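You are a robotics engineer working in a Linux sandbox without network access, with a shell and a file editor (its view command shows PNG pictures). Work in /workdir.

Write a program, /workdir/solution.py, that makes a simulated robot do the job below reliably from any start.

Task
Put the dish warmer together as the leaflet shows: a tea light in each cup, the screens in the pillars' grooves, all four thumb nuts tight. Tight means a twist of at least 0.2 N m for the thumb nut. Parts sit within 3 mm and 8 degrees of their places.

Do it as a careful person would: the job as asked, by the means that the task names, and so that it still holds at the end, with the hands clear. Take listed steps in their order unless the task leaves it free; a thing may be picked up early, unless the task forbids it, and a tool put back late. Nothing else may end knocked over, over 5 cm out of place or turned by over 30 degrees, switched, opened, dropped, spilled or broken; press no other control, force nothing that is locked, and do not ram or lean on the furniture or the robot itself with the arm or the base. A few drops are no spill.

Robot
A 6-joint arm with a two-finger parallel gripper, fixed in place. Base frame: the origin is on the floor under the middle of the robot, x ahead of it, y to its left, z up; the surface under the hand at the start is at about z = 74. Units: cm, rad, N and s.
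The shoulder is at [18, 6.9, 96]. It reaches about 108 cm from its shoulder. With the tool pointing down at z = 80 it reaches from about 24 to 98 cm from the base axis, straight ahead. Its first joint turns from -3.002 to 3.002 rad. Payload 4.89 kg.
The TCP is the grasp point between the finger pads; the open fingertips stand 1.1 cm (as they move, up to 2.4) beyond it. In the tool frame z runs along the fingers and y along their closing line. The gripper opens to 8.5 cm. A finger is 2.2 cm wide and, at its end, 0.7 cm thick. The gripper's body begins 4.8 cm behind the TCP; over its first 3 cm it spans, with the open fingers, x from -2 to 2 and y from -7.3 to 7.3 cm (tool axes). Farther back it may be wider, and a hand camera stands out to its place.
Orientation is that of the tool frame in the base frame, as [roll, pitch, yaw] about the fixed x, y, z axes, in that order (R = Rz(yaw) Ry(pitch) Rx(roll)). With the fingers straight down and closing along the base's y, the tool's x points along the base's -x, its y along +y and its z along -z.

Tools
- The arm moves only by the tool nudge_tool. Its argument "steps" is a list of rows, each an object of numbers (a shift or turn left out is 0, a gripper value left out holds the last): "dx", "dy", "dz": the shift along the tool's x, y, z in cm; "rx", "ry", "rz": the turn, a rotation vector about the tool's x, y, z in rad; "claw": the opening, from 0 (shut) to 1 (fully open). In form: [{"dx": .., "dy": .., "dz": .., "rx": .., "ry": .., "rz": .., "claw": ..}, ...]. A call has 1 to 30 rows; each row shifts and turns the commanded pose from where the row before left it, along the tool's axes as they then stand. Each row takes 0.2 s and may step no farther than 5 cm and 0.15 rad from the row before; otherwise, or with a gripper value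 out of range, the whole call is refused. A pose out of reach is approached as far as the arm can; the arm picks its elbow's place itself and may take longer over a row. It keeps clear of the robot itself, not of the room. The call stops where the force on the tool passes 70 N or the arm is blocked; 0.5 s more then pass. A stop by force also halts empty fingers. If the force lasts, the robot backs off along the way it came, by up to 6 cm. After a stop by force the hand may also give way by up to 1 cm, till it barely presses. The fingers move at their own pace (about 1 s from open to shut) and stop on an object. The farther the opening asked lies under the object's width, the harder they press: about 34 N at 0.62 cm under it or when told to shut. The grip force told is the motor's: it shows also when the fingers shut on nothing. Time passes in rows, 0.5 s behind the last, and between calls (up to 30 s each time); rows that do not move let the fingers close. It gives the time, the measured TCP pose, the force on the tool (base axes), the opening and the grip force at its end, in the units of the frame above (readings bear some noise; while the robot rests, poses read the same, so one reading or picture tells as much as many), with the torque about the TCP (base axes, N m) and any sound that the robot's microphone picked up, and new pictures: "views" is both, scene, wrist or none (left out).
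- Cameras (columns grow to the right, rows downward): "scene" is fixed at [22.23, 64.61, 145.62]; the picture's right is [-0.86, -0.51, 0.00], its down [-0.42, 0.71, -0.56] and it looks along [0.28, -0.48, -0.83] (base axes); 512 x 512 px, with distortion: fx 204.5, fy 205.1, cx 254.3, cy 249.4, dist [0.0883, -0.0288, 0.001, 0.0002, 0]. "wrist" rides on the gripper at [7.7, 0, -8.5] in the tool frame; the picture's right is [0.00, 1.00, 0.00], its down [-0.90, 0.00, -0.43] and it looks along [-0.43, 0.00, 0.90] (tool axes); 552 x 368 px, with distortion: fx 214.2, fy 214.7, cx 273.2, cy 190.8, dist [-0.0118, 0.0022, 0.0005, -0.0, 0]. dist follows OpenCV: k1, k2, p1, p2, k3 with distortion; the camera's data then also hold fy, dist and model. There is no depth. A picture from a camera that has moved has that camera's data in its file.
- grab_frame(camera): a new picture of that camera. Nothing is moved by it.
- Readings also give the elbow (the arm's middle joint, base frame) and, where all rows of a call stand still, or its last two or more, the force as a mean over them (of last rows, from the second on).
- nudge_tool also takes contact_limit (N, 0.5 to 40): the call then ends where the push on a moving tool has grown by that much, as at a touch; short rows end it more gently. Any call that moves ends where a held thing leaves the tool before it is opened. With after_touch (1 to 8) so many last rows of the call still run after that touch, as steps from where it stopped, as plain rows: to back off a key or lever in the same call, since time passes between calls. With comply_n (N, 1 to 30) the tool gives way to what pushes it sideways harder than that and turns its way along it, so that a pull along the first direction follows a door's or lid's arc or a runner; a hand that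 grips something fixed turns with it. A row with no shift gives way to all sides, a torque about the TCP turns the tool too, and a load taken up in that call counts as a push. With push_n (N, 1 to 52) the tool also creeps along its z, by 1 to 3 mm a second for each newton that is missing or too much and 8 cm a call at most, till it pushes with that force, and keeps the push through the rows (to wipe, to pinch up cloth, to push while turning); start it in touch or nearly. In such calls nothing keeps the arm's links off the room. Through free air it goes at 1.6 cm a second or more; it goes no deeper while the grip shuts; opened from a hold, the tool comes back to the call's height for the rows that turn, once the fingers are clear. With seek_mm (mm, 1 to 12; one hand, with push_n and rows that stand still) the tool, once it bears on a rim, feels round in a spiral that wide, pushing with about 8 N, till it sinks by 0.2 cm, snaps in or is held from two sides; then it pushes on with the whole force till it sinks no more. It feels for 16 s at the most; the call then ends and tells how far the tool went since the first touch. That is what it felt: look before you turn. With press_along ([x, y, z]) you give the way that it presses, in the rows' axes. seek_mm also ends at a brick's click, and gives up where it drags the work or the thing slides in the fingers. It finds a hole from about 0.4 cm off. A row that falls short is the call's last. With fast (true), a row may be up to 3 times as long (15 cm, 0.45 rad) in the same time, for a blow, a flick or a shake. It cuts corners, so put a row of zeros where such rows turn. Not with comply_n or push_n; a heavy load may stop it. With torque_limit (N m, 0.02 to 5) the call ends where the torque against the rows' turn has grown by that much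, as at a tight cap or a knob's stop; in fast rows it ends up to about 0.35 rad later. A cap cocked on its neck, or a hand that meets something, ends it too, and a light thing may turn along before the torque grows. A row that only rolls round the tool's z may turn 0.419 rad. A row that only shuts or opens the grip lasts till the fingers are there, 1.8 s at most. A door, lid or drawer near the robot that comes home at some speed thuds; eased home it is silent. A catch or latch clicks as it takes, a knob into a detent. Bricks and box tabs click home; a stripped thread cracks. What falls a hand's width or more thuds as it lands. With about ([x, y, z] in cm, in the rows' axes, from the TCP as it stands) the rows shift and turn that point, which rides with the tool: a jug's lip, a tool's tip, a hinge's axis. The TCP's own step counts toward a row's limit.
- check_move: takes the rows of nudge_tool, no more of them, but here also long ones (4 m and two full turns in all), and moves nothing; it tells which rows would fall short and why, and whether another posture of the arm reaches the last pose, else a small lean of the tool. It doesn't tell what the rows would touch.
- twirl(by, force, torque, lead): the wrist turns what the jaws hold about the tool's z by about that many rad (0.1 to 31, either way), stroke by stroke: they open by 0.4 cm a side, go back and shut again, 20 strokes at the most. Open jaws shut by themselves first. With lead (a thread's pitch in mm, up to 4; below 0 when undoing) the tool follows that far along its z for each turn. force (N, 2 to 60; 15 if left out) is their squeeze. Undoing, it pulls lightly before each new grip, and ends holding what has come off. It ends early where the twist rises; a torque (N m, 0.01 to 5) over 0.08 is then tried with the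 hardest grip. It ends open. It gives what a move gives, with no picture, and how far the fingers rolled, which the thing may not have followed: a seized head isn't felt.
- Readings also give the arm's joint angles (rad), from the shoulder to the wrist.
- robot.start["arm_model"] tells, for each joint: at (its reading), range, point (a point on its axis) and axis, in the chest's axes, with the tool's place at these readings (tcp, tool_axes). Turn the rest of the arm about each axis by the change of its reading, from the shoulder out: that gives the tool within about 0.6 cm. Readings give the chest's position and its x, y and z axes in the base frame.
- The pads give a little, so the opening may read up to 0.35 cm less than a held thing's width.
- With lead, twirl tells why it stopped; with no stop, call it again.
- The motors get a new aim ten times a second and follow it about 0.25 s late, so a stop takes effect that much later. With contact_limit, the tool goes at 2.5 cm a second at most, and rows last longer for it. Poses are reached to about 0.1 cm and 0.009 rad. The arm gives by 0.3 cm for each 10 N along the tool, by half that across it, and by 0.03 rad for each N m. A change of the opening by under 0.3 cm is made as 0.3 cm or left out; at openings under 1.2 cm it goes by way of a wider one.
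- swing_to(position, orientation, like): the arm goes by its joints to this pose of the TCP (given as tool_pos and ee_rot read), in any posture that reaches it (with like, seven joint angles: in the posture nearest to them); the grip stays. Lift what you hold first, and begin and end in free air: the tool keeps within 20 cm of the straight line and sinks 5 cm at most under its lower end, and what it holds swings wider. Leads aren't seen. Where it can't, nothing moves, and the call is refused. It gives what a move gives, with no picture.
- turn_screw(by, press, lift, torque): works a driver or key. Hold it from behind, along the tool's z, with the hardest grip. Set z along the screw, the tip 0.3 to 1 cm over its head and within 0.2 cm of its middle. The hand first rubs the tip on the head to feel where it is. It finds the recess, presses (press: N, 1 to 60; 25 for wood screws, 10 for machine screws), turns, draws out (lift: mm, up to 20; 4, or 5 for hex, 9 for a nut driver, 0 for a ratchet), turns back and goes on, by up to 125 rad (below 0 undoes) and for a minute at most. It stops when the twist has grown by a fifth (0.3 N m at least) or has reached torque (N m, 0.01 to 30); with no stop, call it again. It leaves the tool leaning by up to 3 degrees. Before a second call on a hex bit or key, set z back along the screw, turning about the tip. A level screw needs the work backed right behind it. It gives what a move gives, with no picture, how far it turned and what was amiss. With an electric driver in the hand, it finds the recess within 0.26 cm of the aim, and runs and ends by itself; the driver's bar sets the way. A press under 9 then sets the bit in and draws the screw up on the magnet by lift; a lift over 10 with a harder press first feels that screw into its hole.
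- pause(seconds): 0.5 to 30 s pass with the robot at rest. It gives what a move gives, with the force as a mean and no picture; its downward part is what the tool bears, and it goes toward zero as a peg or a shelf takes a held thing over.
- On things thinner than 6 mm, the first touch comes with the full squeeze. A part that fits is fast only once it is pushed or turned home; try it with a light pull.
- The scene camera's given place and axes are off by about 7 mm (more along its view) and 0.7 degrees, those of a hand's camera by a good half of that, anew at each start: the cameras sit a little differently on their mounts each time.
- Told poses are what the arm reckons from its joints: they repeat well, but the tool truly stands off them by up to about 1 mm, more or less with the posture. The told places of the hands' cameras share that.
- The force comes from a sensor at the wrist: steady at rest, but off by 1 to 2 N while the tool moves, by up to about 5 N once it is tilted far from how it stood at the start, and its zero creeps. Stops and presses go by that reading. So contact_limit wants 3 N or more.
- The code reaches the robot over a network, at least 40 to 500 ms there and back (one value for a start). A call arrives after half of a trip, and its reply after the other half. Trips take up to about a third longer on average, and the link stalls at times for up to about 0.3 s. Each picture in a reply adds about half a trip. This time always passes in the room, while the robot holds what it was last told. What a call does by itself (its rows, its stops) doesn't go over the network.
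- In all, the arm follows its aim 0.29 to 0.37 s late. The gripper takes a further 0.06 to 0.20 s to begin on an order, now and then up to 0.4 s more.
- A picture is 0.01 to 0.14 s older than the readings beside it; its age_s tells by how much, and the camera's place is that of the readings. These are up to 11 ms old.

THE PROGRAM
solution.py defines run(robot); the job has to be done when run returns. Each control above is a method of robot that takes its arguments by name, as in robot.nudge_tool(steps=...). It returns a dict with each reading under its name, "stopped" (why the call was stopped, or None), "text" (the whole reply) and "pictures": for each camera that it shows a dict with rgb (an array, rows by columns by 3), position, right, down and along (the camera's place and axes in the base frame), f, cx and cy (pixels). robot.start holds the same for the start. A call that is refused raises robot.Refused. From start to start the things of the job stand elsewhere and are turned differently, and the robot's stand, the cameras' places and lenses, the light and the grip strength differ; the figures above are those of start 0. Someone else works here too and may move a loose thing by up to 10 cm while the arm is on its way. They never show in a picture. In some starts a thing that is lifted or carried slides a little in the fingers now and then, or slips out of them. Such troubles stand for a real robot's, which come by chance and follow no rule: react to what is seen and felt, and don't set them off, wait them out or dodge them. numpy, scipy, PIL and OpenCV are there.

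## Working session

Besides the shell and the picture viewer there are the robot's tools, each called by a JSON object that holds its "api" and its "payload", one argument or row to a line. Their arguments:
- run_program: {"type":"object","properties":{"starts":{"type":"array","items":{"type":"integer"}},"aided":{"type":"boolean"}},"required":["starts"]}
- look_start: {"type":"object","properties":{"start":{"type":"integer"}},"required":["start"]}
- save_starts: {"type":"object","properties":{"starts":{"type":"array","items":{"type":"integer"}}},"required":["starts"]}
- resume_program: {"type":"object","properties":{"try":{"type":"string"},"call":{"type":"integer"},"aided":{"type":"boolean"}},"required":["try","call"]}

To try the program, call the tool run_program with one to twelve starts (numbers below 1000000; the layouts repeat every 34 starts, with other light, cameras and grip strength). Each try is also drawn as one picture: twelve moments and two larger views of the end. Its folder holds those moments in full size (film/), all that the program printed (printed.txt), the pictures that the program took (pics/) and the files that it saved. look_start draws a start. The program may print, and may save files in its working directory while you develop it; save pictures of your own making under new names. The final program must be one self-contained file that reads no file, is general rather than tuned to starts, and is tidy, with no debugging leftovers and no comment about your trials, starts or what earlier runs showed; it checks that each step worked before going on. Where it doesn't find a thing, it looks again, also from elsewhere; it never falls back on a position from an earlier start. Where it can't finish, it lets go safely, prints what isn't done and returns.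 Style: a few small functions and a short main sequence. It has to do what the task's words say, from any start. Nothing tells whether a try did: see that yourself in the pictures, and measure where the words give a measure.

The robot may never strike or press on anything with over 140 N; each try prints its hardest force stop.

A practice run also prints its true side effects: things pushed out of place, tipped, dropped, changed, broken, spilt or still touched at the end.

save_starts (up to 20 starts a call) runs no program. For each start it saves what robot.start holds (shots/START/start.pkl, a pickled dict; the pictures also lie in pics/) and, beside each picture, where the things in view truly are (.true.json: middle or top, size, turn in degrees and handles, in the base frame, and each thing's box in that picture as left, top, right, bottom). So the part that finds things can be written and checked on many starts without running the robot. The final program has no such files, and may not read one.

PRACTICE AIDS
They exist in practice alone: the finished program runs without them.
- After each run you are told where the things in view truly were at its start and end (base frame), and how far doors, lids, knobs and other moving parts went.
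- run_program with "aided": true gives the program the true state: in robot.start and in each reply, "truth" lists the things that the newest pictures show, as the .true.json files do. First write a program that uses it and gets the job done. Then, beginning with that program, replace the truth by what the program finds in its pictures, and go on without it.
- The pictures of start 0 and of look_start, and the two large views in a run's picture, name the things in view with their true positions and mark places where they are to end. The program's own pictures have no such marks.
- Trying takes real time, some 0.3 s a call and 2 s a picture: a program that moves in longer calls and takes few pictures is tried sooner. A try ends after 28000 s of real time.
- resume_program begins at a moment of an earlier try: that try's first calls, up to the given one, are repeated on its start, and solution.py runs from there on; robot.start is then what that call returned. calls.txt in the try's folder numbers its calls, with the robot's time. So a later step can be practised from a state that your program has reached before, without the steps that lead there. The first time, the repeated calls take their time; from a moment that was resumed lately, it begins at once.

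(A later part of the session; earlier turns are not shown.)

View /workdir/runs/046_start81/film.png

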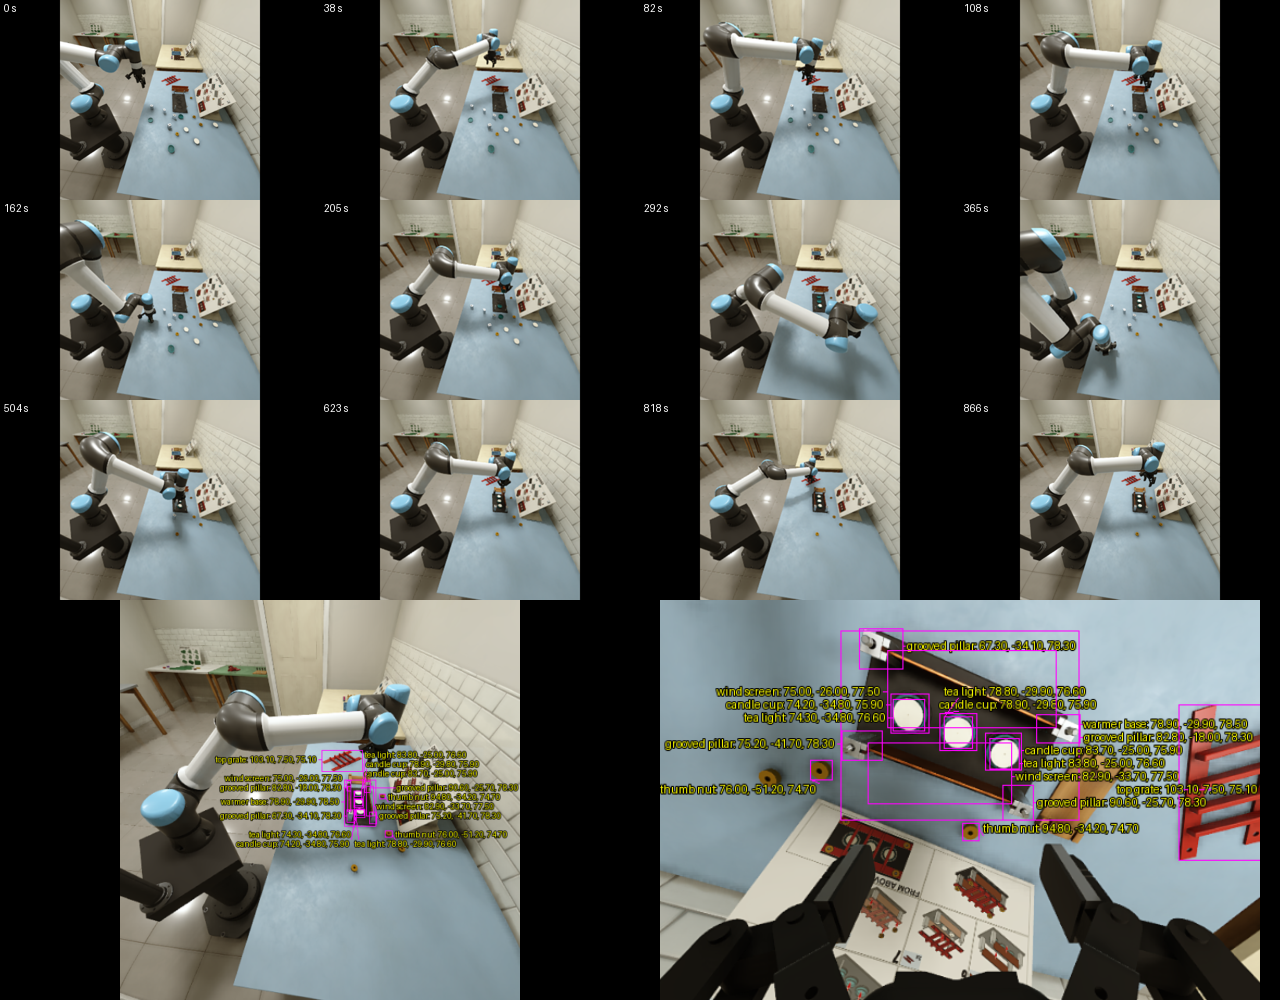

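```bash
cd /workdir && cat dev/src/h_job.py
```

```text
# ---------------------------------------------------------------- putting parts on the base

TRIES, MOST_STEPS = 10, 70


def fit_base(bench, views, span=1.2, turns=(0, -0.04, 0.04)):
    """Finds the base's exact place, and with it that of the parts on it."""
    base, before = bench.base, bench.base.pose
    others = bench.others(base)
    if support(base, views[0], others)[0] < 0.5:
        sweep(base, views[0], level_shifts(base, views[0], span), turns, others)
    fit(base, views, base.pose, (0.15, 0.15, 0, 0, 0, 0.01), others)
    if max(support(base, view, others)[0] for view in views) < 0.5:
        base.pose = before
        raise Trouble("the base is not where it was seen")


def bring(bench, seat, entry):
    """Carries the held part over its seat, and measures both from there."""
    def hover():
        return raised(bench.base.pose @ seat @ inverse(bench.grip), entry + 2.5)
    bench.arm.move(raised(bench.arm.aim, 3), step=1.5)
    height = CARRY_HEIGHT + 4 + hover()[2, 3] - lowest(hover(), bench.boxes(8))
    views = []
    for tool in (*over(bench, bench.base.middle, yaw_and_lean(hover())[0], height), hover()):
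        views.insert(0, bench.travel(tool))
        if bench.held.kind is not SCREEN:
            check_held(bench, views[0])
        fit_base(bench, views)
    bench.arm.dial(hover(), 0.003 if bench.held.kind.large else 0.01)
    return bench.base.pose @ seat


def height_over(bench, goal):
    return (bench.arm.tool @ bench.grip)[2, 3] - goal[2, 3]


def lower(bench, goal, height, touch=None):
    """Shifts the held part to so far over goal, without turning it."""
    arm = bench.arm
    place = goal[:3, 3] + height * UP - (arm.tool @ bench.grip)[:3, 3] + arm.tool[:3, 3]
    return arm.move(shifted(arm.aim, place - arm.aim[:3, 3]), step=1 if touch else 2, touch=touch)


def nearby(goal, steps):
    """Poses round goal, the nearest first, so many steps off in its x, y and yaw."""
    grid = np.unique(np.array(list(itertools.product(range(-2, 3), repeat=3))) * np.sign(steps), axis=0)
    return [goal @ upright(x, y, 0, yaw) for x, y, yaw in np.array(sorted(grid, key=np.linalg.norm)[:33]) * steps]


def aim_at(bench, place, height):
    if bench.held.kind.large:
        bench.arm.dial(raised(place @ inverse(bench.grip), height), 0.003)
    lower(bench, place, height)


def feel_in(bench, goal, entry, depth, enough=0.27):
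    """Tries the part at goal and round it until it sinks by depth, or at least enough, past the height entry."""
    for place in nearby(goal, (0.12, 0.12, 0.007 * bench.held.kind.large)):
        aim_at(bench, place, entry + 0.5)
        if not lower(bench, place, entry - depth, touch=4) or height_over(bench, goal) < entry - enough:
            return place
        lower(bench, place, entry + 0.5)
    raise Trouble(f"the {bench.held.kind.name} does not go into its place")


def sinks_home(bench, place):
    for force in (5, 8, 12, 12, 12):
        lower(bench, place, -0.5, touch=force)
        if height_over(bench, place) < 0.35:
            return True
    return False


def press_home(bench, place):
    if not sinks_home(bench, place):
        raise Trouble(f"the {bench.held.kind.name} sticks {height_over(bench, place):.1f} cm over its seat")


def put_cup(bench, seat):
    press_home(bench, feel_in(bench, bring(bench, seat, RING_HEIGHT), RING_HEIGHT, 0.6))


def put_tea(bench, seat):
    rim_height = 1.5 - CUP_FLOOR
    feel_in(bench, bring(bench, seat, rim_height), rim_height, 0.6)


def put_on_rods(bench, seat):
    entry = ROD_TOP - seat[2, 3]
    press_home(bench, feel_in(bench, bring(bench, seat, entry), entry, 0.8))


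def put_pillar(bench, seat):
    """Slides the pillar down its rod; one that is on its rod already is only turned."""
    goal = bench.base.pose @ seat
    if apart(bench.held.pose, goal) < 0.8:
        bench.arm.dial(shifted(goal, (bench.held.pose - goal)[:3, 3]) @ inverse(bench.grip), 0.01)
    else:
        put_on_rods(bench, seat)


def level_screen(bench, goal):
    """Presses the held screen on the plate between cups and pillars, which sets it level in the fingers."""
    beside = shifted(goal, 1.75 * goal[:3, 1] * np.sign(goal[:3, 1] @ (bench.base.middle - goal[:3, 3])))
    lower(bench, beside, PILLAR_HEIGHT + 2)
    if not lower(bench, beside, -2.2, touch=9) or height_over(bench, goal) > 1.5:
        raise Trouble("the screen does not meet the plate")
    now = bench.arm.tool @ bench.grip
    bench.grip = inverse(bench.arm.tool) @ upright(*now[:2, 3], goal[2, 3], yaw_of(now))
    bench.arm.move(raised(bench.arm.aim, PILLAR_HEIGHT + 0.8), step=2, look=True)
    check_screen(bench, bench.view())


def put_screen(bench, seat):
    """One end alone on a pillar only tilts the screen in the fingers, with a slight push and a twist."""
    goal = bring(bench, seat, PILLAR_HEIGHT)
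    level_screen(bench, goal)
    for place in nearby(goal, (0.12, 0.08, 0.006))[:11]:
        aim_at(bench, place, PILLAR_HEIGHT + 0.6)
        idle = bench.arm.load
        blocked = lower(bench, place, PILLAR_HEIGHT - 0.7, touch=4)
        push, twist = np.split(bench.arm.load - idle, 2)
        if not blocked and push[2] + 10 * abs(twist @ goal[:3, 1]) < 2.7 and sinks_home(bench, place):
            return
        lower(bench, place, 2 * PILLAR_HEIGHT + 1.3 - height_over(bench, goal))
        level_screen(bench, goal)
    raise Trouble("the screen does not go into its grooves")


def put_nut(bench, seat):
    """Screws the nut down; one that is on its rod already is only gripped anew, over the rod's middle.
    Fingers that slip on it before the first twist is reached try a lesser one."""
    entry = ROD_TOP - seat[2, 3]
    if apart(bench.held.pose, bench.base.pose @ seat) < 0.8:
        bench.arm.fingers(bench.arm.opening + RELEASE_BY)
        bench.arm.move(shifted(bench.arm.aim, (bench.base.pose @ seat - bench.arm.tool)[:3, 3] * (1, 1, 0)))
    else:
        goal = feel_in(bench, bring(bench, seat, entry), entry, 1.1, 0.37)
        if height_over(bench, goal) < 0.3:
            raise Trouble("the thumb nut does not meet the thread")
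    bench.release()
    for torque in [0.3] * 6 + [0.24] * 4:
        why = bench.arm.read(bench.robot.twirl(by=20, lead=THREAD_PITCH, torque=torque))["stopped"]
        bench.arm.lose_aim()
        if why and "torque asked" in why:
            return
        if why and "nothing" in why:
            break
    raise Trouble("the thumb nut does not screw down tight")


def side_views(bench, thing):
    """Clear poses over the thing, turned well away from the hand's present one."""
    yaw = yaw_and_lean(bench.arm.tool)[0]
    height = max(thing.floor + 9.8, TABLE + CARRY_HEIGHT + 3) + 6 * thing.kind.large
    tools = [hand_pose((*thing.middle[:2], height) + 2 * heading(yaw + turn), yaw + turn) for turn in (1.3, -1.3, 2.2, -2.2)]
    tools = [tool for tool in tools if clearance(tool, hand_boxes(FULL_OPENING), bench.cloud()) > 1.5]
    return sorted(tools, key=lambda tool: math.dist(carry(tool, (7.7, 0, 0)), bench.base.middle) + abs(posture(tool)[1]))


def sits_right(bench, thing, seat, views):
    """Measures where on the base the part is, and tells whether that is its seat."""
    fit_base(bench, views)
    thing.pose, others = bench.base.pose @ seat, bench.others(thing)
    if thing.kind is SCREEN:
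        doubt = (0, 0.1, 0, 0, 0, 0.01)
    else:
        doubt = (0.2, 0.2, 0.2, 0.04, 0.04, 0.1 * (thing.kind.period > 0))
        sweep(thing, views[-1], level_shifts(thing, views[-1], 0.4), (0,), others)
    fit(thing, views, thing.pose, doubt, others)
    off = inverse(bench.base.pose @ seat) @ thing.pose
    return (max(support(thing, view, others)[0] for view in views) > 0.45
            and np.linalg.norm(off[:2, 3]) < 0.3 and abs(off[2, 3]) < 0.3 and np.linalg.norm(turn_of(off)) < 0.09)


def check_seat(bench, thing, seat):
    """Looks at a part from two sides. If it is in its seat, notes it as a rider of the base and tells so."""
    thing.pose, first = bench.base.pose @ seat, bench.view()
    bench.things = bench.others(thing) + [thing]
    for tool in side_views(bench, thing) + [bench.arm.aim]:
        if sits_right(bench, thing, seat, [first, bench.travel(tool, FULL_OPENING)]):
            found, play = inverse(bench.base.pose) @ thing.pose, 0.06 if thing.kind is PILLAR else 0.2
            thing.seat = upright(*np.clip(found[:2, 3], seat[:2, 3] - play, seat[:2, 3] + play), seat[2, 3], yaw_of(found))
            thing.pose = bench.base.pose @ thing.seat
            bench.base.riders.append(thing)
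            return True
    bench.forget(thing)
    return False


def search_plate(bench, kind, seat):
    """Looks for a missing small part on the base, on the plate and at its seat's height, and takes it off."""
    for turn, floor in itertools.product((0, 1.5), {PLATE_TOP, seat[2, 3]}):
        for tool in over(bench, bench.base.middle, azimuth(bench.base.middle) + turn, 24):
            spots = spots_on_base(bench, bench.travel(tool, FULL_OPENING), kind, raised(bench.base.pose, floor)[:3, 3], 14)
            for thing in filter(None, (look_down_on(bench, spot) for spot in itertools.islice(spots, 2))):
                return lift_off(bench, thing)


def fell_into_seat(bench, kind, seat):
    """Looks for a missing part on the base, and tells whether it is in place. A nut on its rod, or
    a large part that sits amiss, is noted as loose; other parts are taken off."""
    thing = Thing(kind, raised(bench.base.pose @ seat, 0.4 * (kind is NUT)))
    views = (bench.travel(tool, FULL_OPENING) for tool in side_views(bench, thing)[:2])
    shows = any(coloured(thing, view, bench.things) > 0.4 for view in views)
    if shows and kind is not NUT and check_seat(bench, Thing(kind, thing.pose), seat):
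        return True
    if kind is SCREEN:
        search_screens(bench)
    elif shows and kind in (NUT, GRATE):
        bench.things.append(thing)
    elif shows:
        lift_off(bench, look_down_on(bench, thing) or thing)
    elif kind is not GRATE:
        search_plate(bench, kind, seat)
    return False


def pick_out(bench, kind):
    """The loose parts of this kind, those on the base and the near ones first; looks for one if none is known."""
    if not bench.loose(kind) and not any(bench.loose(kind) for _ in survey(bench)):
        bench.mirages = []
        raise Trouble(f"no {kind.name} was found")
    return sorted(bench.loose(kind), key=lambda thing: (bench.base.gap(thing.middle) > 0, not thing.fallen, math.dist(thing.middle, SHOULDER)))


def take_one(bench, kind, goals):
    """Takes a part of this kind, if need be after setting it right or nearer. Returns the goal that the grip suits."""
    for _ in range(10):
        things = pick_out(bench, kind)
        for thing in things[:1 if bench.base.gap(things[0].middle) == 0 else None]:
            if thing not in bench.things:
                continue
            if kind is SCREEN and thing.fallen:
                goal = take_fallen(bench, thing, goals)
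            else:
                goal = take(bench, thing, goals, kind.pinches, SCREEN_LEANS if kind is SCREEN else (0,))
            if goal is not None:
                return goal
        thing = pick_out(bench, kind)[0]
        if kind is GRATE:
            drag(bench, thing, 39, 10, lambda place: math.dist(place[:2, 3], SHOULDER[:2]) < 87)
        elif kind is not SCREEN:
            fetch(bench, thing)
        elif thing.fallen:
            shove(bench, thing)
        elif (goal := take(bench, thing, goals, kind.handles, SCREEN_LEANS)) is not None:
            return goal
    raise Trouble(f"the {kind.name} cannot be gripped")


def pillars_straight(bench):
    """Notes each pillar as loose that has been turned on its rod, and tells whether none has."""
    seated = bench.seated(PILLAR)
    for pillar in seated:
        play = 0.35 if any(screen.gap(pillar.middle) < 2 for screen in bench.seated(SCREEN)) else math.pi
        for tool in over(bench, pillar.middle, azimuth(pillar.middle), 16):
            view, before = bench.travel(tool, FULL_OPENING), pillar.pose
            score = settle(pillar, view, 0.5, np.arange(-play, play, 0.07), bench.others(pillar))[0]
            if score > 0.6 and abs(wrap(yaw_of(pillar.pose) - yaw_of(bench.base.pose) - math.pi * (pillar.seat[0, 3] > 0))) > 0.1:
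                bench.base.riders.remove(pillar)
                pillar.seat = None
            else:
                pillar.pose = before
    return bench.seated(PILLAR) == seated


def install(bench, kind, seat, put):
    if bench.missing(kind) and fell_into_seat(bench, kind, seat):
        return
    if kind is GRATE and not bench.troubles and not pillars_straight(bench):
        return
    seats = [seat @ pose(turn=turn * UP) for turn in np.arange(0, 6.2, kind.period or math.pi / 12)]
    goal, thing = take_one(bench, kind, [bench.base.pose @ seat for seat in seats]), bench.held
    seat = min(seats, key=lambda seat: np.linalg.norm(turn_of(bench.base.pose @ seat @ inverse(goal))))
    put(bench, seat)
    let_go(bench)
    if not check_seat(bench, thing, seat):
        raise Trouble(f"the {kind.name} does not show in its place")


def farthest_rod(base_pose):
    return max(math.dist(carry(base_pose, (*rod, 0))[:2], SHOULDER[:2]) for rod in RODS)


def draw_base_in(bench):
    """Draws the base nearer by its middle cup, so that the hand can stand upright over every rod."""
    drag(bench, bench.base, 7, 22, lambda place: farthest_rod(place) < 88.7)
    fit_base(bench, [bench.view()])


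def seats(bench):
    """Every part's seat on the base and the way to put it there, in the order of the leaflet."""
    for x in RINGS:
        yield CUP, upright(x, 0, PLATE_TOP), put_cup
    for cup in bench.seated(CUP):
        yield TEA, upright(*cup.seat[:2, 3], PLATE_TOP + CUP_FLOOR), put_tea
    for x, y in RODS:
        yield PILLAR, upright(x, y, PLATE_TOP, math.pi * (x > 0)), put_pillar
    for side in sorted((1, -1), key=lambda side: side * bench.base.pose[:3, 1] @ (SHOULDER - bench.base.middle)):
        one, other = (carry(p.seat, (1.3, 0, 0)) for p in bench.seated(PILLAR) if p.seat[1, 3] * side > 0)
        yield SCREEN, upright(*(one + other) / 2, math.atan((one - other)[1] / (one - other)[0])), put_screen
    yield GRATE, upright(0, 0, PLATE_TOP + PILLAR_HEIGHT), put_on_rods
    for x, y in RODS:
        yield NUT, upright(x, y, PLATE_TOP + PILLAR_HEIGHT + RAIL), put_nut


def next_step(bench):
    if not bench.calibrated:
        return get_bearings,
    for kind, seat, put in seats(bench):
        if all(apart(thing.seat, seat) > 1 for thing in bench.seated(kind)):
            if kind is PILLAR and farthest_rod(bench.base.pose) > 89.3 and not bench.seated(PILLAR):
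                return draw_base_in,
            return install, kind, seat, put


def free_hand(bench, trouble):
    thing = bench.held
    if thing and "left the tool" in str(trouble):
        if thing.kind is not BASE:
            bench.forget(thing)
        bench.release()
        bench.robot.pause(seconds=3)
    if bench.held and thing.kind is not BASE:
        if bench.troubles <= TRIES:
            return put_back(bench)
        bench.arm.move(raised(bench.arm.aim, TABLE - thing.floor - 1), step=1, touch=4)
    let_go(bench)


def look_again(bench):
    """Looks from high above at where the hand is, and at the base."""
    look_below(bench)
    if bench.calibrated:
        search_screens(bench)
        for tool in over(bench, bench.base.middle, azimuth(bench.base.middle), 27):
            fit_base(bench, [bench.travel(tool, FULL_OPENING)], 11, np.arange(-0.6, 0.6, 0.04))
        if len(bench.seated(SCREEN)) < SCREEN.count:
            pillars_straight(bench)


def recover(bench, trouble):
    """Frees the hand and looks round, as often as that takes or is allowed."""
    while bench.troubles < TRIES + 2:
        print(f"Trouble: {trouble}.")
        bench.troubles += 1
        try:
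            free_hand(bench, trouble)
            return look_again(bench)
        except Exception as error:
            trouble = error


def run(robot):
    bench = Bench(robot)
    for _ in range(MOST_STEPS):
        step = next_step(bench)
        if step is None or bench.troubles >= TRIES:
            break
        try:
            step[0](bench, *step[1:])
            bench.troubles = 0
        except Exception as trouble:
            recover(bench, trouble)
    seated = [thing.kind for thing in bench.things if thing.seat is not None]
    left = [f"{kind.count - seated.count(kind)} x {kind.name}" for kind in KINDS[1:] if seated.count(kind) < kind.count]
    print("Not in place: " + ", ".join(left) if left else "The dish warmer is put together.")
```

```bash
cd /workdir && cat dev/src/g_hand.py
```

```text
# ---------------------------------------------------------------- taking and putting down

ANY_LEAN = ALL_ROUND
OPEN_BY, RELEASE_BY = 1.7, 1.1


def pinch_pose(kind, pinch, lean):
    """The tool in the part's frame, leaning about its closing line."""
    x, y, tips, yaw, width, roll = (*pinch, 0)[:6]
    half = min(kind.middle[2], tips + 0.5)
    tip = (x, y, half + (tips - half) * math.cos(lean)) + math.sin(lean) * heading(yaw)
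    return pose(turn=(roll, 0, 0)) @ hand_pose(tip, yaw, lean * heading(yaw)) @ pose((0, 0, -tip_depth(width)))


def backed(tool):
    """The tool drawn back along itself, as far as the reach allows."""
    ways = [tool @ pose((0, 0, -back)) for back in (7, 5.5, 4)]
    return next((way for way in ways if reachable(way)), ways[-1])


def grips(bench, thing, goals, pinches, leans):
    """The ways to grip the thing so that the hand stays off the table here, and at one of the goals
    meets it only just before the thing does."""
    def level(tool):
        return tool[2, 2] < -0.5 and abs(tool[2, 1]) < 0.2
    floors = [carry(place, thing.kind.points)[:, 2].min() for place in (thing.pose, *goals)]
    for pinch, lean in itertools.product(pinches, leans):
        start, fingers = pinch_pose(thing.kind, pinch, lean), hand_boxes(pinch[4])
        if not (level(thing.pose @ start) and reachable(thing.pose @ start)):
            continue
        for goal, floor in zip(goals, floors[1:]):
            hold = start
            if level(goal @ hold):
                for place, limit in ((thing.pose, max(TABLE, floors[0] + min(0.18, pinch[2]))), (goal, floor - 0.25)):
                    lift = max(0, limit - lowest(place @ hold, fingers))
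                    hold = inverse(place) @ raised(place @ hold, lift)
                if math.dist(hold[:3, 3], start[:3, 3]) < (1.5 if thing.kind.large else 0.9):
                    yield thing.pose @ hold, goal @ hold, pinch[4]


def best_grip(bench, thing, goals, pinches, leans):
    """The tool's pose at the thing and at a goal, and the width there, with the most room.
    After each trouble it favours another side."""
    cloud, rooms = bench.cloud(thing), {}

    def room(tool, opening, above):
        key = (tool.round(2).tobytes(), opening)
        if key not in rooms:
            ways = raised(tool, above), raised(tool, 3), backed(tool)
            rooms[key] = min(clearance(way, hand_boxes(opening), cloud) for way in ways)
        return rooms[key]

    def effort(grip):
        here, there, width = grip
        return (sum(8 * math.acos(min(1, -tool[2, 2])) ** 2 + 0.1 * posture(tool)[1] ** 2 for tool in (here, there))
                + 0.15 * abs(posture(here)[1] - posture(bench.arm.tool)[1]) + width / 2
                + 0.3 * bench.troubles * math.cos(posture(here)[1] + 2.4 * bench.troubles)
                + 0.1 * math.dist(carry(there, (7.7, 0, 0))[:2], bench.base.middle[:2]))

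    best, most = None, 0.1
    for grip in sorted(grips(bench, thing, goals, pinches, leans), key=effort):
        free = min(room(grip[0], grip[2] + OPEN_BY, 0), room(grip[1], grip[2] + RELEASE_BY, 1.0), 1.0)
        if free > most + 0.02:
            best, most = grip, free
        if most == 1.0:
            break
    return best


def shut_on(bench, thing, width):
    """Shuts the fingers, on a tea light's thin foil only gently."""
    bench.arm.fingers(width - 0.4 if thing.kind is TEA else 0, look=True)


def take(bench, thing, goals, pinches, leans=(0,)):
    """Looks at the thing from close by and grips it. Returns the goal that this grip suits, or
    None where no grip suits any, or the closer look shows the thing to lie another way up."""
    arm, name, up = bench.arm, thing.kind.name, thing.up
    for looks in range(6):
        grip = best_grip(bench, thing, goals, pinches, leans)
        if grip is None or thing.up @ up < 0.95:
            return None
        here, there, width = grip
        if looks and apart(backed(here), arm.tool) < 1.5 and np.linalg.norm(turn_of(here @ inverse(arm.tool))) < 0.15:
            break
        notice(bench, bench.travel(backed(here), width + OPEN_BY), thing)
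        if thing not in bench.things:
            raise Trouble(f"the {name} is not where it was seen")
    else:
        raise Trouble(f"the looks at the {name} do not agree")
    arm.move(backed(here), width + OPEN_BY)
    if arm.move(here, step=1.5, touch=6) and math.dist(arm.tool[:3, 3], here[:3, 3]) > 0.3:
        raise Trouble(f"the fingers met something over the {name}")
    shut_on(bench, thing, width)
    empty = arm.opening < 0.1 or arm.reply["grasp_force"] < 2
    if empty or abs(arm.opening - width) > (0.7 if thing.fallen and thing.kind.large else 0.35):
        bench.strayed.add(thing.kind)
        if thing.fallen and bench.troubles > 1:
            bench.forget(thing)
        raise Trouble(f"the fingers shut to {arm.opening:.1f} cm on the {name}")
    return there @ inverse(here) @ thing.pose if hold(bench, thing, here) else None


def hold(bench, thing, aim):
    """Sees how the thing sits in the fingers that shut on it at aim. Lets go if it is the other way up."""
    bench.held, bench.grip, thing.held = thing, inverse(aim) @ thing.pose, True
    bench.grip[2, 3] += (inverse(bench.arm.tool) @ aim)[2, 3]
    view = bench.view()
    if thing.kind is SCREEN and bench.arm.opening < 1:
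        check_screen(bench, view)
    elif thing.kind in bench.strayed and not thing.kind.large and wrong_way_up(thing, view):
        let_go(bench)
        thing.pose = thing.turned_over().pose
    else:
        fit_held(bench, view, (0.15, 0.08, 0.02, 0, 0, 0.01))
    if bench.base.gap(thing.middle) > 0:
        thing.home = thing.pose
    return thing.held


def fit_held(bench, view, doubt):
    frame = view.tool.copy()
    frame[:3, 3] = carry(view.tool, (0, 0, tip_depth(bench.arm.opening) - 0.7))
    fit(bench.held, [view], frame, doubt, reaches=(4, 2, 1.5))
    bench.grip = inverse(view.tool) @ bench.held.pose


def check_held(bench, view):
    """Sees whether the part has slid down in the fingers, and where it is now."""
    thing, before = bench.held, bench.held.pose
    sweep(thing, view, np.outer(np.arange(0, 1.2, 0.1), -UP))
    doubt = (0.03, 0.04, 0.15, 0, 0.04 if thing.kind is PILLAR else 0.005, 0.01)
    if before[2, 3] - thing.pose[2, 3] < 0.15:
        thing.pose, doubt = before, (0.04, 0.04, 0.02, 0, 0.003, 0.004)
    fit_held(bench, view, doubt)
    if support(thing, view)[0] < 0.3:
        raise Trouble(f"the {thing.kind.name} does not show in the fingers")


def check_screen(bench, view):
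    """Sees how far along a level screen is held, by where it stops standing out from both sides:
    at the corner of its top and, seen from beyond its end, again at that of its foot."""
    screen, along = bench.held, np.arange(8.3, 12.5, 0.02)
    fit_held(bench, view, (0, 0.05, 0, 0, 0, 0.004))
    way = np.sign(screen.pose[:3, 0] @ view.tool[:3, 0])
    lines = carry(screen.pose, [[(way * x, y, SCREEN.size[2]) for x in along] for y in (-0.3, 0, 0.3)])
    left, top, right = sample(view.light, view.project(lines)) ** 0.45
    ridge = np.minimum(np.linalg.norm(top - left, axis=1), np.linalg.norm(top - right, axis=1))
    before, after = (np.convolve(ridge, half, "valid") for half in np.repeat(np.eye(2)[::-1], 5, axis=1) / 5)
    ends, drops = along[4:-5] + 0.01, (before - after) / (before + after + 0.3)
    eye = carry(inverse(screen.pose), view.camera[:3, 3]) * (way, 1, 1)
    feet = ends + np.maximum(eye[0] - ends, 0) * SCREEN.size[2] / eye[2]
    end = ends[np.argmax(drops + 0.6 * np.interp(feet, ends, drops))]
    bench.grip = bench.grip @ pose((way * (end - SCREEN.size[0] / 2), 0, 0))
    screen.pose = view.tool @ bench.grip
    if support(screen, view)[0] < 0.3:
        raise Trouble("the screen does not show in the fingers")


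def let_go(bench):
    bench.release()
    bench.arm.fingers(bench.arm.opening + RELEASE_BY)
    bench.arm.move(backed(bench.arm.aim), step=2, look=True)


def put_down(bench, goal):
    """Sets the held part down by touch, however it sits in the fingers."""
    tool, thing = goal @ inverse(bench.grip), bench.held
    bench.travel(raised(tool, 6))
    for _ in range(3):
        bench.arm.move(raised(tool, -0.6), step=1, touch=8 if thing.kind is SCREEN else 4)
        if bench.arm.tool[2, 3] < tool[2, 3] + 0.5:
            break
    let_go(bench)
    thing.pose = goal


def free_places(bench, thing):
    """Places on bare table in easy reach, the near and roomy ones first."""
    bare = cv2.erode(cv2.morphologyEx(np.uint8(bench.bare > 0.7), cv2.MORPH_CLOSE, np.ones((7, 7))), np.ones((15, 15)))
    cells = GROUND[(bare > 0) & (bench.table() > 18) & (abs(np.linalg.norm(GROUND - SHOULDER, axis=2) - 65) < 18)]
    room = np.min([other.gap(cells) for other in bench.others(thing)], axis=0) - thing.kind.size.max() / 2
    return cells[np.argsort(np.linalg.norm(cells - thing.middle, axis=1) - 8 * np.minimum(room, 20))]


def as_it_lies(thing):
    return shifted(thing.pose, -thing.middle * (1, 1, 0) - thing.floor * UP)


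def put_back(bench):
    """Sets the held part down at its home or, if the hand has no room or reach for that, at a free place."""
    arm, thing, cloud = bench.arm, bench.held, bench.cloud()
    arm.move(raised(arm.aim, max(0.5, TABLE + CARRY_HEIGHT - lowest(arm.aim, bench.boxes(arm.opening)))))
    places = [thing.home] + [upright(*place, yaw) @ as_it_lies(Thing(thing.kind, thing.home))
                             for place in free_places(bench, thing)[:1] for yaw in ALL_ROUND]
    put_down(bench, max(places, key=lambda place: all(
        clearance(raised(place @ inverse(bench.grip), z), hand_boxes(arm.opening), cloud) > 0 for z in (0, CARRY_HEIGHT))))


def fetch(bench, thing):
    """Sets a small part down at a free place: upright if one grip can do that, else on its edge,
    which is half way there, else as it lies but turned."""
    kind, up, place = thing.kind, thing.up, free_places(bench, thing)[0]
    standing = [np.eye(4)] + [Rest(kind, FLIPPED).pose] * (kind is PILLAR)
    on_edge = [Rest(kind, ON_EDGE).pose @ pose(turn=spin * UP) for spin in ALL_ROUND[:12] if up[2] < -0.5]
    for rests, yaws in ((standing, ALL_ROUND[::3]), (on_edge, ALL_ROUND[::3]), ([as_it_lies(thing)], ALL_ROUND[5:13:2])):
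        goal = take(bench, thing, [upright(*place, yaw) @ rest for yaw in yaws for rest in rests], kind.pinches, ANY_LEAN)
        if goal is not None:
            return put_down(bench, goal)
        if thing.up @ up < 0.95:
            return
    bench.forget(thing)


def lift_off(bench, thing):
    """Takes a small part off the base however it lies there, and sees how it comes to lie on the table."""
    arm, kind, place = bench.arm, thing.kind, free_places(bench, thing)[0]
    goals = [upright(*place, yaw) @ as_it_lies(thing) for yaw in ALL_ROUND[::6]]
    grip = best_grip(bench, thing, goals, [*kind.pinches, *kind.handles], ANY_LEAN)
    if grip is None:
        raise Trouble(f"there is no room to grip the {kind.name} that lies on the base")
    here, there, width = grip
    bench.travel(backed(here), width + OPEN_BY)
    arm.move(here, step=1.5, touch=6)
    shut_on(bench, thing, width)
    if arm.opening < 1:
        raise Trouble(f"the fingers missed the {kind.name} that lies on the base")
    bench.things.append(thing)
    bench.held, bench.grip, thing.held = thing, inverse(arm.tool) @ thing.pose, True
    thing.home = there @ inverse(here) @ thing.pose
    put_down(bench, thing.home)
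    bench.things.remove(thing)
    look_below(bench)


def first_legs(bench, thing, farthest, near_enough):
    """The first legs of clear ways over the table, straight or else with one bend, after which a
    large part is near_enough; the short ones first."""
    cloud, inside = bench.cloud(thing), bench.table(False)
    cloud = cloud[(cloud[:, 2] < TABLE + thing.kind.size[2]) & (thing.gap(cloud) < farthest + 3)]
    wanted = min(2.0, 0.9 * thing.gap(cloud).min(initial=3))
    legs = [length * heading(azimuth(thing.middle) + math.pi + turn) for length in np.linspace(0, farthest, 14)[1:]
            for turn in sorted(np.linspace(-1.6, 1.6, 17), key=abs)]

    def clear(start, leg):
        return (at_ground(inside, thing.middle + start + leg) > 6
                and all(thing.gap(cloud - start - share * leg).min(initial=3) >= wanted for share in np.linspace(1, 0.1, 10)))

    def last_legs(start):
        return (leg for leg in legs if np.linalg.norm(start + leg) < farthest + 0.1
                and near_enough(shifted(thing.pose, start + leg)) and clear(start, leg))

    yield from last_legs(0)
    yield from (leg for leg in legs if clear(0, leg) and list(itertools.islice(last_legs(leg), 1)))


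def drag(bench, thing, farthest, force, near_enough):
    """Draws a large part over the table toward a place where it is near_enough."""
    pinches, leans = [*thing.kind.pinches, *thing.kind.handles], np.arange(-6, 7) * math.pi / 18
    for leg in itertools.islice(first_legs(bench, thing, farthest, near_enough), 12):
        if take(bench, thing, [shifted(thing.pose, leg)], pinches, leans) is not None:
            bench.arm.move(shifted(bench.arm.aim, leg), step=1, touch=force)
            let_go(bench)
            thing.pose = upright(*thing.pose[:2, 3], TABLE, yaw_of(thing.pose))
            return
    raise Trouble(f"there is no clear way to draw the {thing.kind.name} nearer")


# ---------------------------------------------------------------- a fallen screen

SCOOP_OPENING = 3.0
SCREEN_LEANS = (0, 0.17, -0.17, 0.35, -0.35)


def face_shows(sheet, view, others):
    """The solid angle of what is in view of a screen's face, and that of the part of it that has its colour."""
    points = carry(sheet.pose, [(x, 0, z) for x in spread(-10.4, 10.4, 20) for z in spread(0, 4.6, 10)])
    pixels, rays = view.project(points), points - view.camera[:3, 3]
    angles = abs(rays @ sheet.pose[:3, 1]) / np.linalg.norm(rays, axis=1) ** 3 * sample(view.clear, pixels)
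    angles *= ~view.hidden(points, others) & (points[:, 2] > TABLE - 0.3)
    return angles.sum(), angles @ sample(view.masks[SHEET.colour], pixels)


def fit_fallen(place, views, others):
    """The screen near a place, at any height and slope, that explains most of the pictures, if any does."""
    options, screens = [], [other for other in others if other.kind is SCREEN]
    for view, roll, floor in itertools.product(views, np.arange(-2, 4) * math.pi / 6, (0.5, 2.5)):
        rest = Rest(SHEET, (roll, 0, 0), (0.3, 0.7), floor)
        sheets = (Thing(SHEET, guess) for guess, _ in guesses(view, SHEET, rest, (*place[:2], TABLE), 6))
        for sheet in itertools.islice((sheet for sheet in sheets if not view.hidden(sheet.middle[None], screens)[0]), 1):
            settle(sheet, view, 1.0, rest.turns, others)
            frame = upright(*sheet.middle, yaw_of(sheet.pose))
            fit(sheet, views, frame, (0.5, 0.5, 1, 0.3, 0.1, 0.05), others, reaches=(9, 6, 4, 3, 2, 1.5))
            shown, matched = np.sum([face_shows(sheet, view, others) for view in views], axis=0)
            edges = np.mean([support(sheet, view, others)[0] for view in views])
            top = sheet.middle + sheet.pose[:3, 2] * np.sign(sheet.up[2]) * SHEET.middle[2]
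            new = all(np.linalg.norm(other.points - top, axis=1).min() > 0.6 for other in screens)
            if new and edges > 0.52 and matched > 0.55 * shown > 0.02:
                options.append(((2 * matched - shown) * (edges - 0.45), Thing(SCREEN, sheet.pose)))
    return max(options, key=lambda option: option[0], default=(0, None))[1]


def find_fallen(bench, place, yaw):
    """Looks at a place from three sides, and notes and returns the screen that lies or stands there.
    Its pose is so chosen that its y and z point upward."""
    yaw = azimuth(place) + wrap(yaw - azimuth(place), math.pi)
    views = [bench.travel(tool, FULL_OPENING) for aside in (-8, 8, 0) for tool in over(bench, place, yaw, 17, 0, aside)]
    screen = fit_fallen(place, views, bench.things)
    if screen is None:
        return None
    screen = screen if screen.up[2] > 0 else screen.turned_over()
    screen.pose = raised(screen.pose, max(0, TABLE - screen.floor)) @ pose(turn=math.pi * (screen.up[1] < 0) * UP)
    if not screen.fallen:
        screen.pose = upright(*carry(screen.pose, SCREEN.size[2] * UP) - SCREEN.size[2] * UP, yaw_of(screen.pose))
    bench.things.append(screen)
    return screen


def search_screens(bench):
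    """Measures fallen screens anew, and looks for missing ones at the rack and on the base."""
    fallen = [screen for screen in bench.loose(SCREEN) if screen.fallen]
    bench.things = bench.others(*fallen)
    for place in (*fallen, *bench.of(RACK), bench.base):
        if bench.missing(SCREEN):
            find_fallen(bench, place.middle, yaw_of(place.pose))


def scoops(bench, screen, lying, goals):
    """The ways to slide one finger under the screen's upper edge and tip it up about the lower one.
    Each is the tool's pose under the edge, its pose for shutting, the screen's pose then, and a goal."""
    plate = [(x, y, PLATE_TOP) for x in spread(-13.5, 13.5, 36) for y in spread(-7.5, 7.5, 20)]
    cloud, boxes = np.vstack([bench.cloud(screen), carry(bench.base.pose, plate)]), hand_boxes(SCOOP_OPENING)

    def clear(*tools):
        return all(lowest(tool, boxes) > TABLE + 0.05 and clearance(tool, boxes, cloud) > 0.05 for tool in tools)

    sides = [side for side in (lying, Thing(SCREEN, lying).turned_over().pose) if side[2, 2] > -0.15]
    for (tips, gap), x, slope, lean, side, yaw in itertools.product(
            ((2.6, 0.5), (3.0, 0.5), (3.3, 0.35)), (2, 1.1, 2.8, 0.3, 3.6), (0.6, 0.8, 1.1, 1.35), SCREEN_LEANS, sides, LENGTHWISE):
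        way, rise = np.sign(side[2, 1]), max(0, slope - math.asin(side[2, 2]))
        grip = pinch_pose(SCREEN, (-x * math.cos(yaw), 0, tips, yaw, 0.3), lean)
        tipped = side @ pose(turn=(-way * rise, 0, 0))
        aside = way * tipped[:3, 1] * (SCOOP_OPENING / 2 - 0.15 - gap)
        under = shifted(tipped @ grip, (side - tipped)[:3, 2] * SCREEN.size[2] + aside)
        if rise < 0.75 and clear(under, backed(under), tipped @ grip, raised(tipped @ grip, 3)):
            for goal in goals:
                if all(clearance(raised(goal @ grip, z), hand_boxes(1.4), cloud) > 0.5 for z in (1, 9)):
                    yield under, tipped @ grip, tipped, goal


def scoop(bench, screen, under, shut, tipped):
    arm = bench.arm
    bench.travel(backed(under), SCOOP_OPENING)
    arm.move(under, step=1, touch=6)
    arm.move(shut, step=0.7)
    arm.fingers(0)
    arm.move(raised(arm.aim, 1.5), step=1, look=True)
    if not 0.1 < arm.opening < 0.7:
        raise Trouble("the fingers did not get the fallen screen by its faces")
    screen.pose = raised(tipped, 1.5)
    try:
        hold(bench, screen, arm.aim)
    finally:
        slots = [rack.pose @ slot @ pose(turn=yaw * UP) for rack in bench.of(RACK) for slot in SLOTS for yaw in LENGTHWISE]
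        slots = [slot for slot in slots if reachable(slot @ inverse(bench.grip))
                 and all(apart(slot, other.pose) > 2 for other in bench.of(SCREEN) if other is not screen)]
        screen.home = slots[0] if slots else upright(*free_places(bench, screen)[0], yaw_of(tipped))


def prop_up(bench, screen, goals):
    """Takes a fallen screen by its long edges and lets it slide off the tea lights, so that it comes
    to lean on them with its foot at the pillars. Tells whether there was room for that."""
    def sloping(frame, y, z, slope):
        return frame @ pose((0, y, z), (math.pi / 2 - slope, 0, 0))

    slope = math.asin(screen.up[2])
    width = SCREEN.size[2] * math.cos(slope) + SCREEN.size[1] * math.sin(slope)
    pinches = [(x, -SCREEN.size[2] / 2 * math.cos(slope), -0.45, yaw, width, slope - math.pi / 2)
               for x in (0, -5, 5, -9, 9, -10, 10) for yaw in LENGTHWISE]
    for frame in (bench.base.pose @ upright(0, 0, PLATE_TOP, yaw) for yaw in LENGTHWISE):
        free = all(carry(inverse(frame), other.middle)[1] < 0 for other in bench.seated(SCREEN))
        if free and any(scoops(bench, screen, sloping(frame, 4.4, 0.1, 0.74), goals)):
            if take(bench, screen, [sloping(frame, 4.0, 3.0, slope)], pinches, SCREEN_LEANS) is not None:
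                put_down(bench, sloping(frame, 4.0, 1.35, 0.5))
                return True
    return False


def shove(bench, screen):
    """Draws a fallen screen to where it has more room, with the shut fingers pressed on it."""
    cloud, arm = bench.cloud(screen), bench.arm
    ways = [6 * heading(yaw_of(screen.pose) + turn) for turn in ALL_ROUND if abs(math.sin(turn)) * screen.up[2] < 0.3]
    ways.sort(key=lambda way: sum((screen.gap(cloud - share * way) < room).sum() for share, room in ((0.3, 0.1), (0.6, 0.1), (1, 2))))
    for way, lean, yaw in itertools.product(ways[:6], (0, 0.3), ALL_ROUND[::2]):
        tool = hand_pose(screen.middle, yaw, lean * heading(azimuth(screen.middle))) @ pose((0, 0, -tip_depth(0)))
        if all(clearance(at, hand_boxes(0), cloud) > 0.3 for at in (backed(tool), tool, shifted(tool, way))):
            bench.travel(backed(tool), 0)
            arm.move(tool @ pose((0, 0, 0.5)), step=1, touch=4)
            arm.move(shifted(arm.aim, way), step=0.5, push=7)
            arm.move(backed(arm.aim))
            screen.pose = shifted(screen.pose, way)
            return
    raise Trouble("there is no room for the hand at the fallen screen")


def take_fallen(bench, screen, goals):
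    """Grips a fallen screen by its faces, if need be after propping it up for that. Returns the goal
    that the grip suits, or None where it is not there or there is no room at it."""
    for _ in range(3):
        bench.things.remove(screen)
        sighted, screen = screen, find_fallen(bench, screen.middle, yaw_of(screen.pose))
        if screen is None:
            return bench.mirages.append(sighted)
        if not screen.fallen:
            return take(bench, screen, goals, SCREEN.pinches, SCREEN_LEANS)
        if screen.up[2] > 0.2 or bench.troubles % 2:
            for *poses, goal in scoops(bench, screen, screen.pose, goals):
                scoop(bench, screen, *poses)
                return goal
        if not prop_up(bench, screen, goals):
            return None
```

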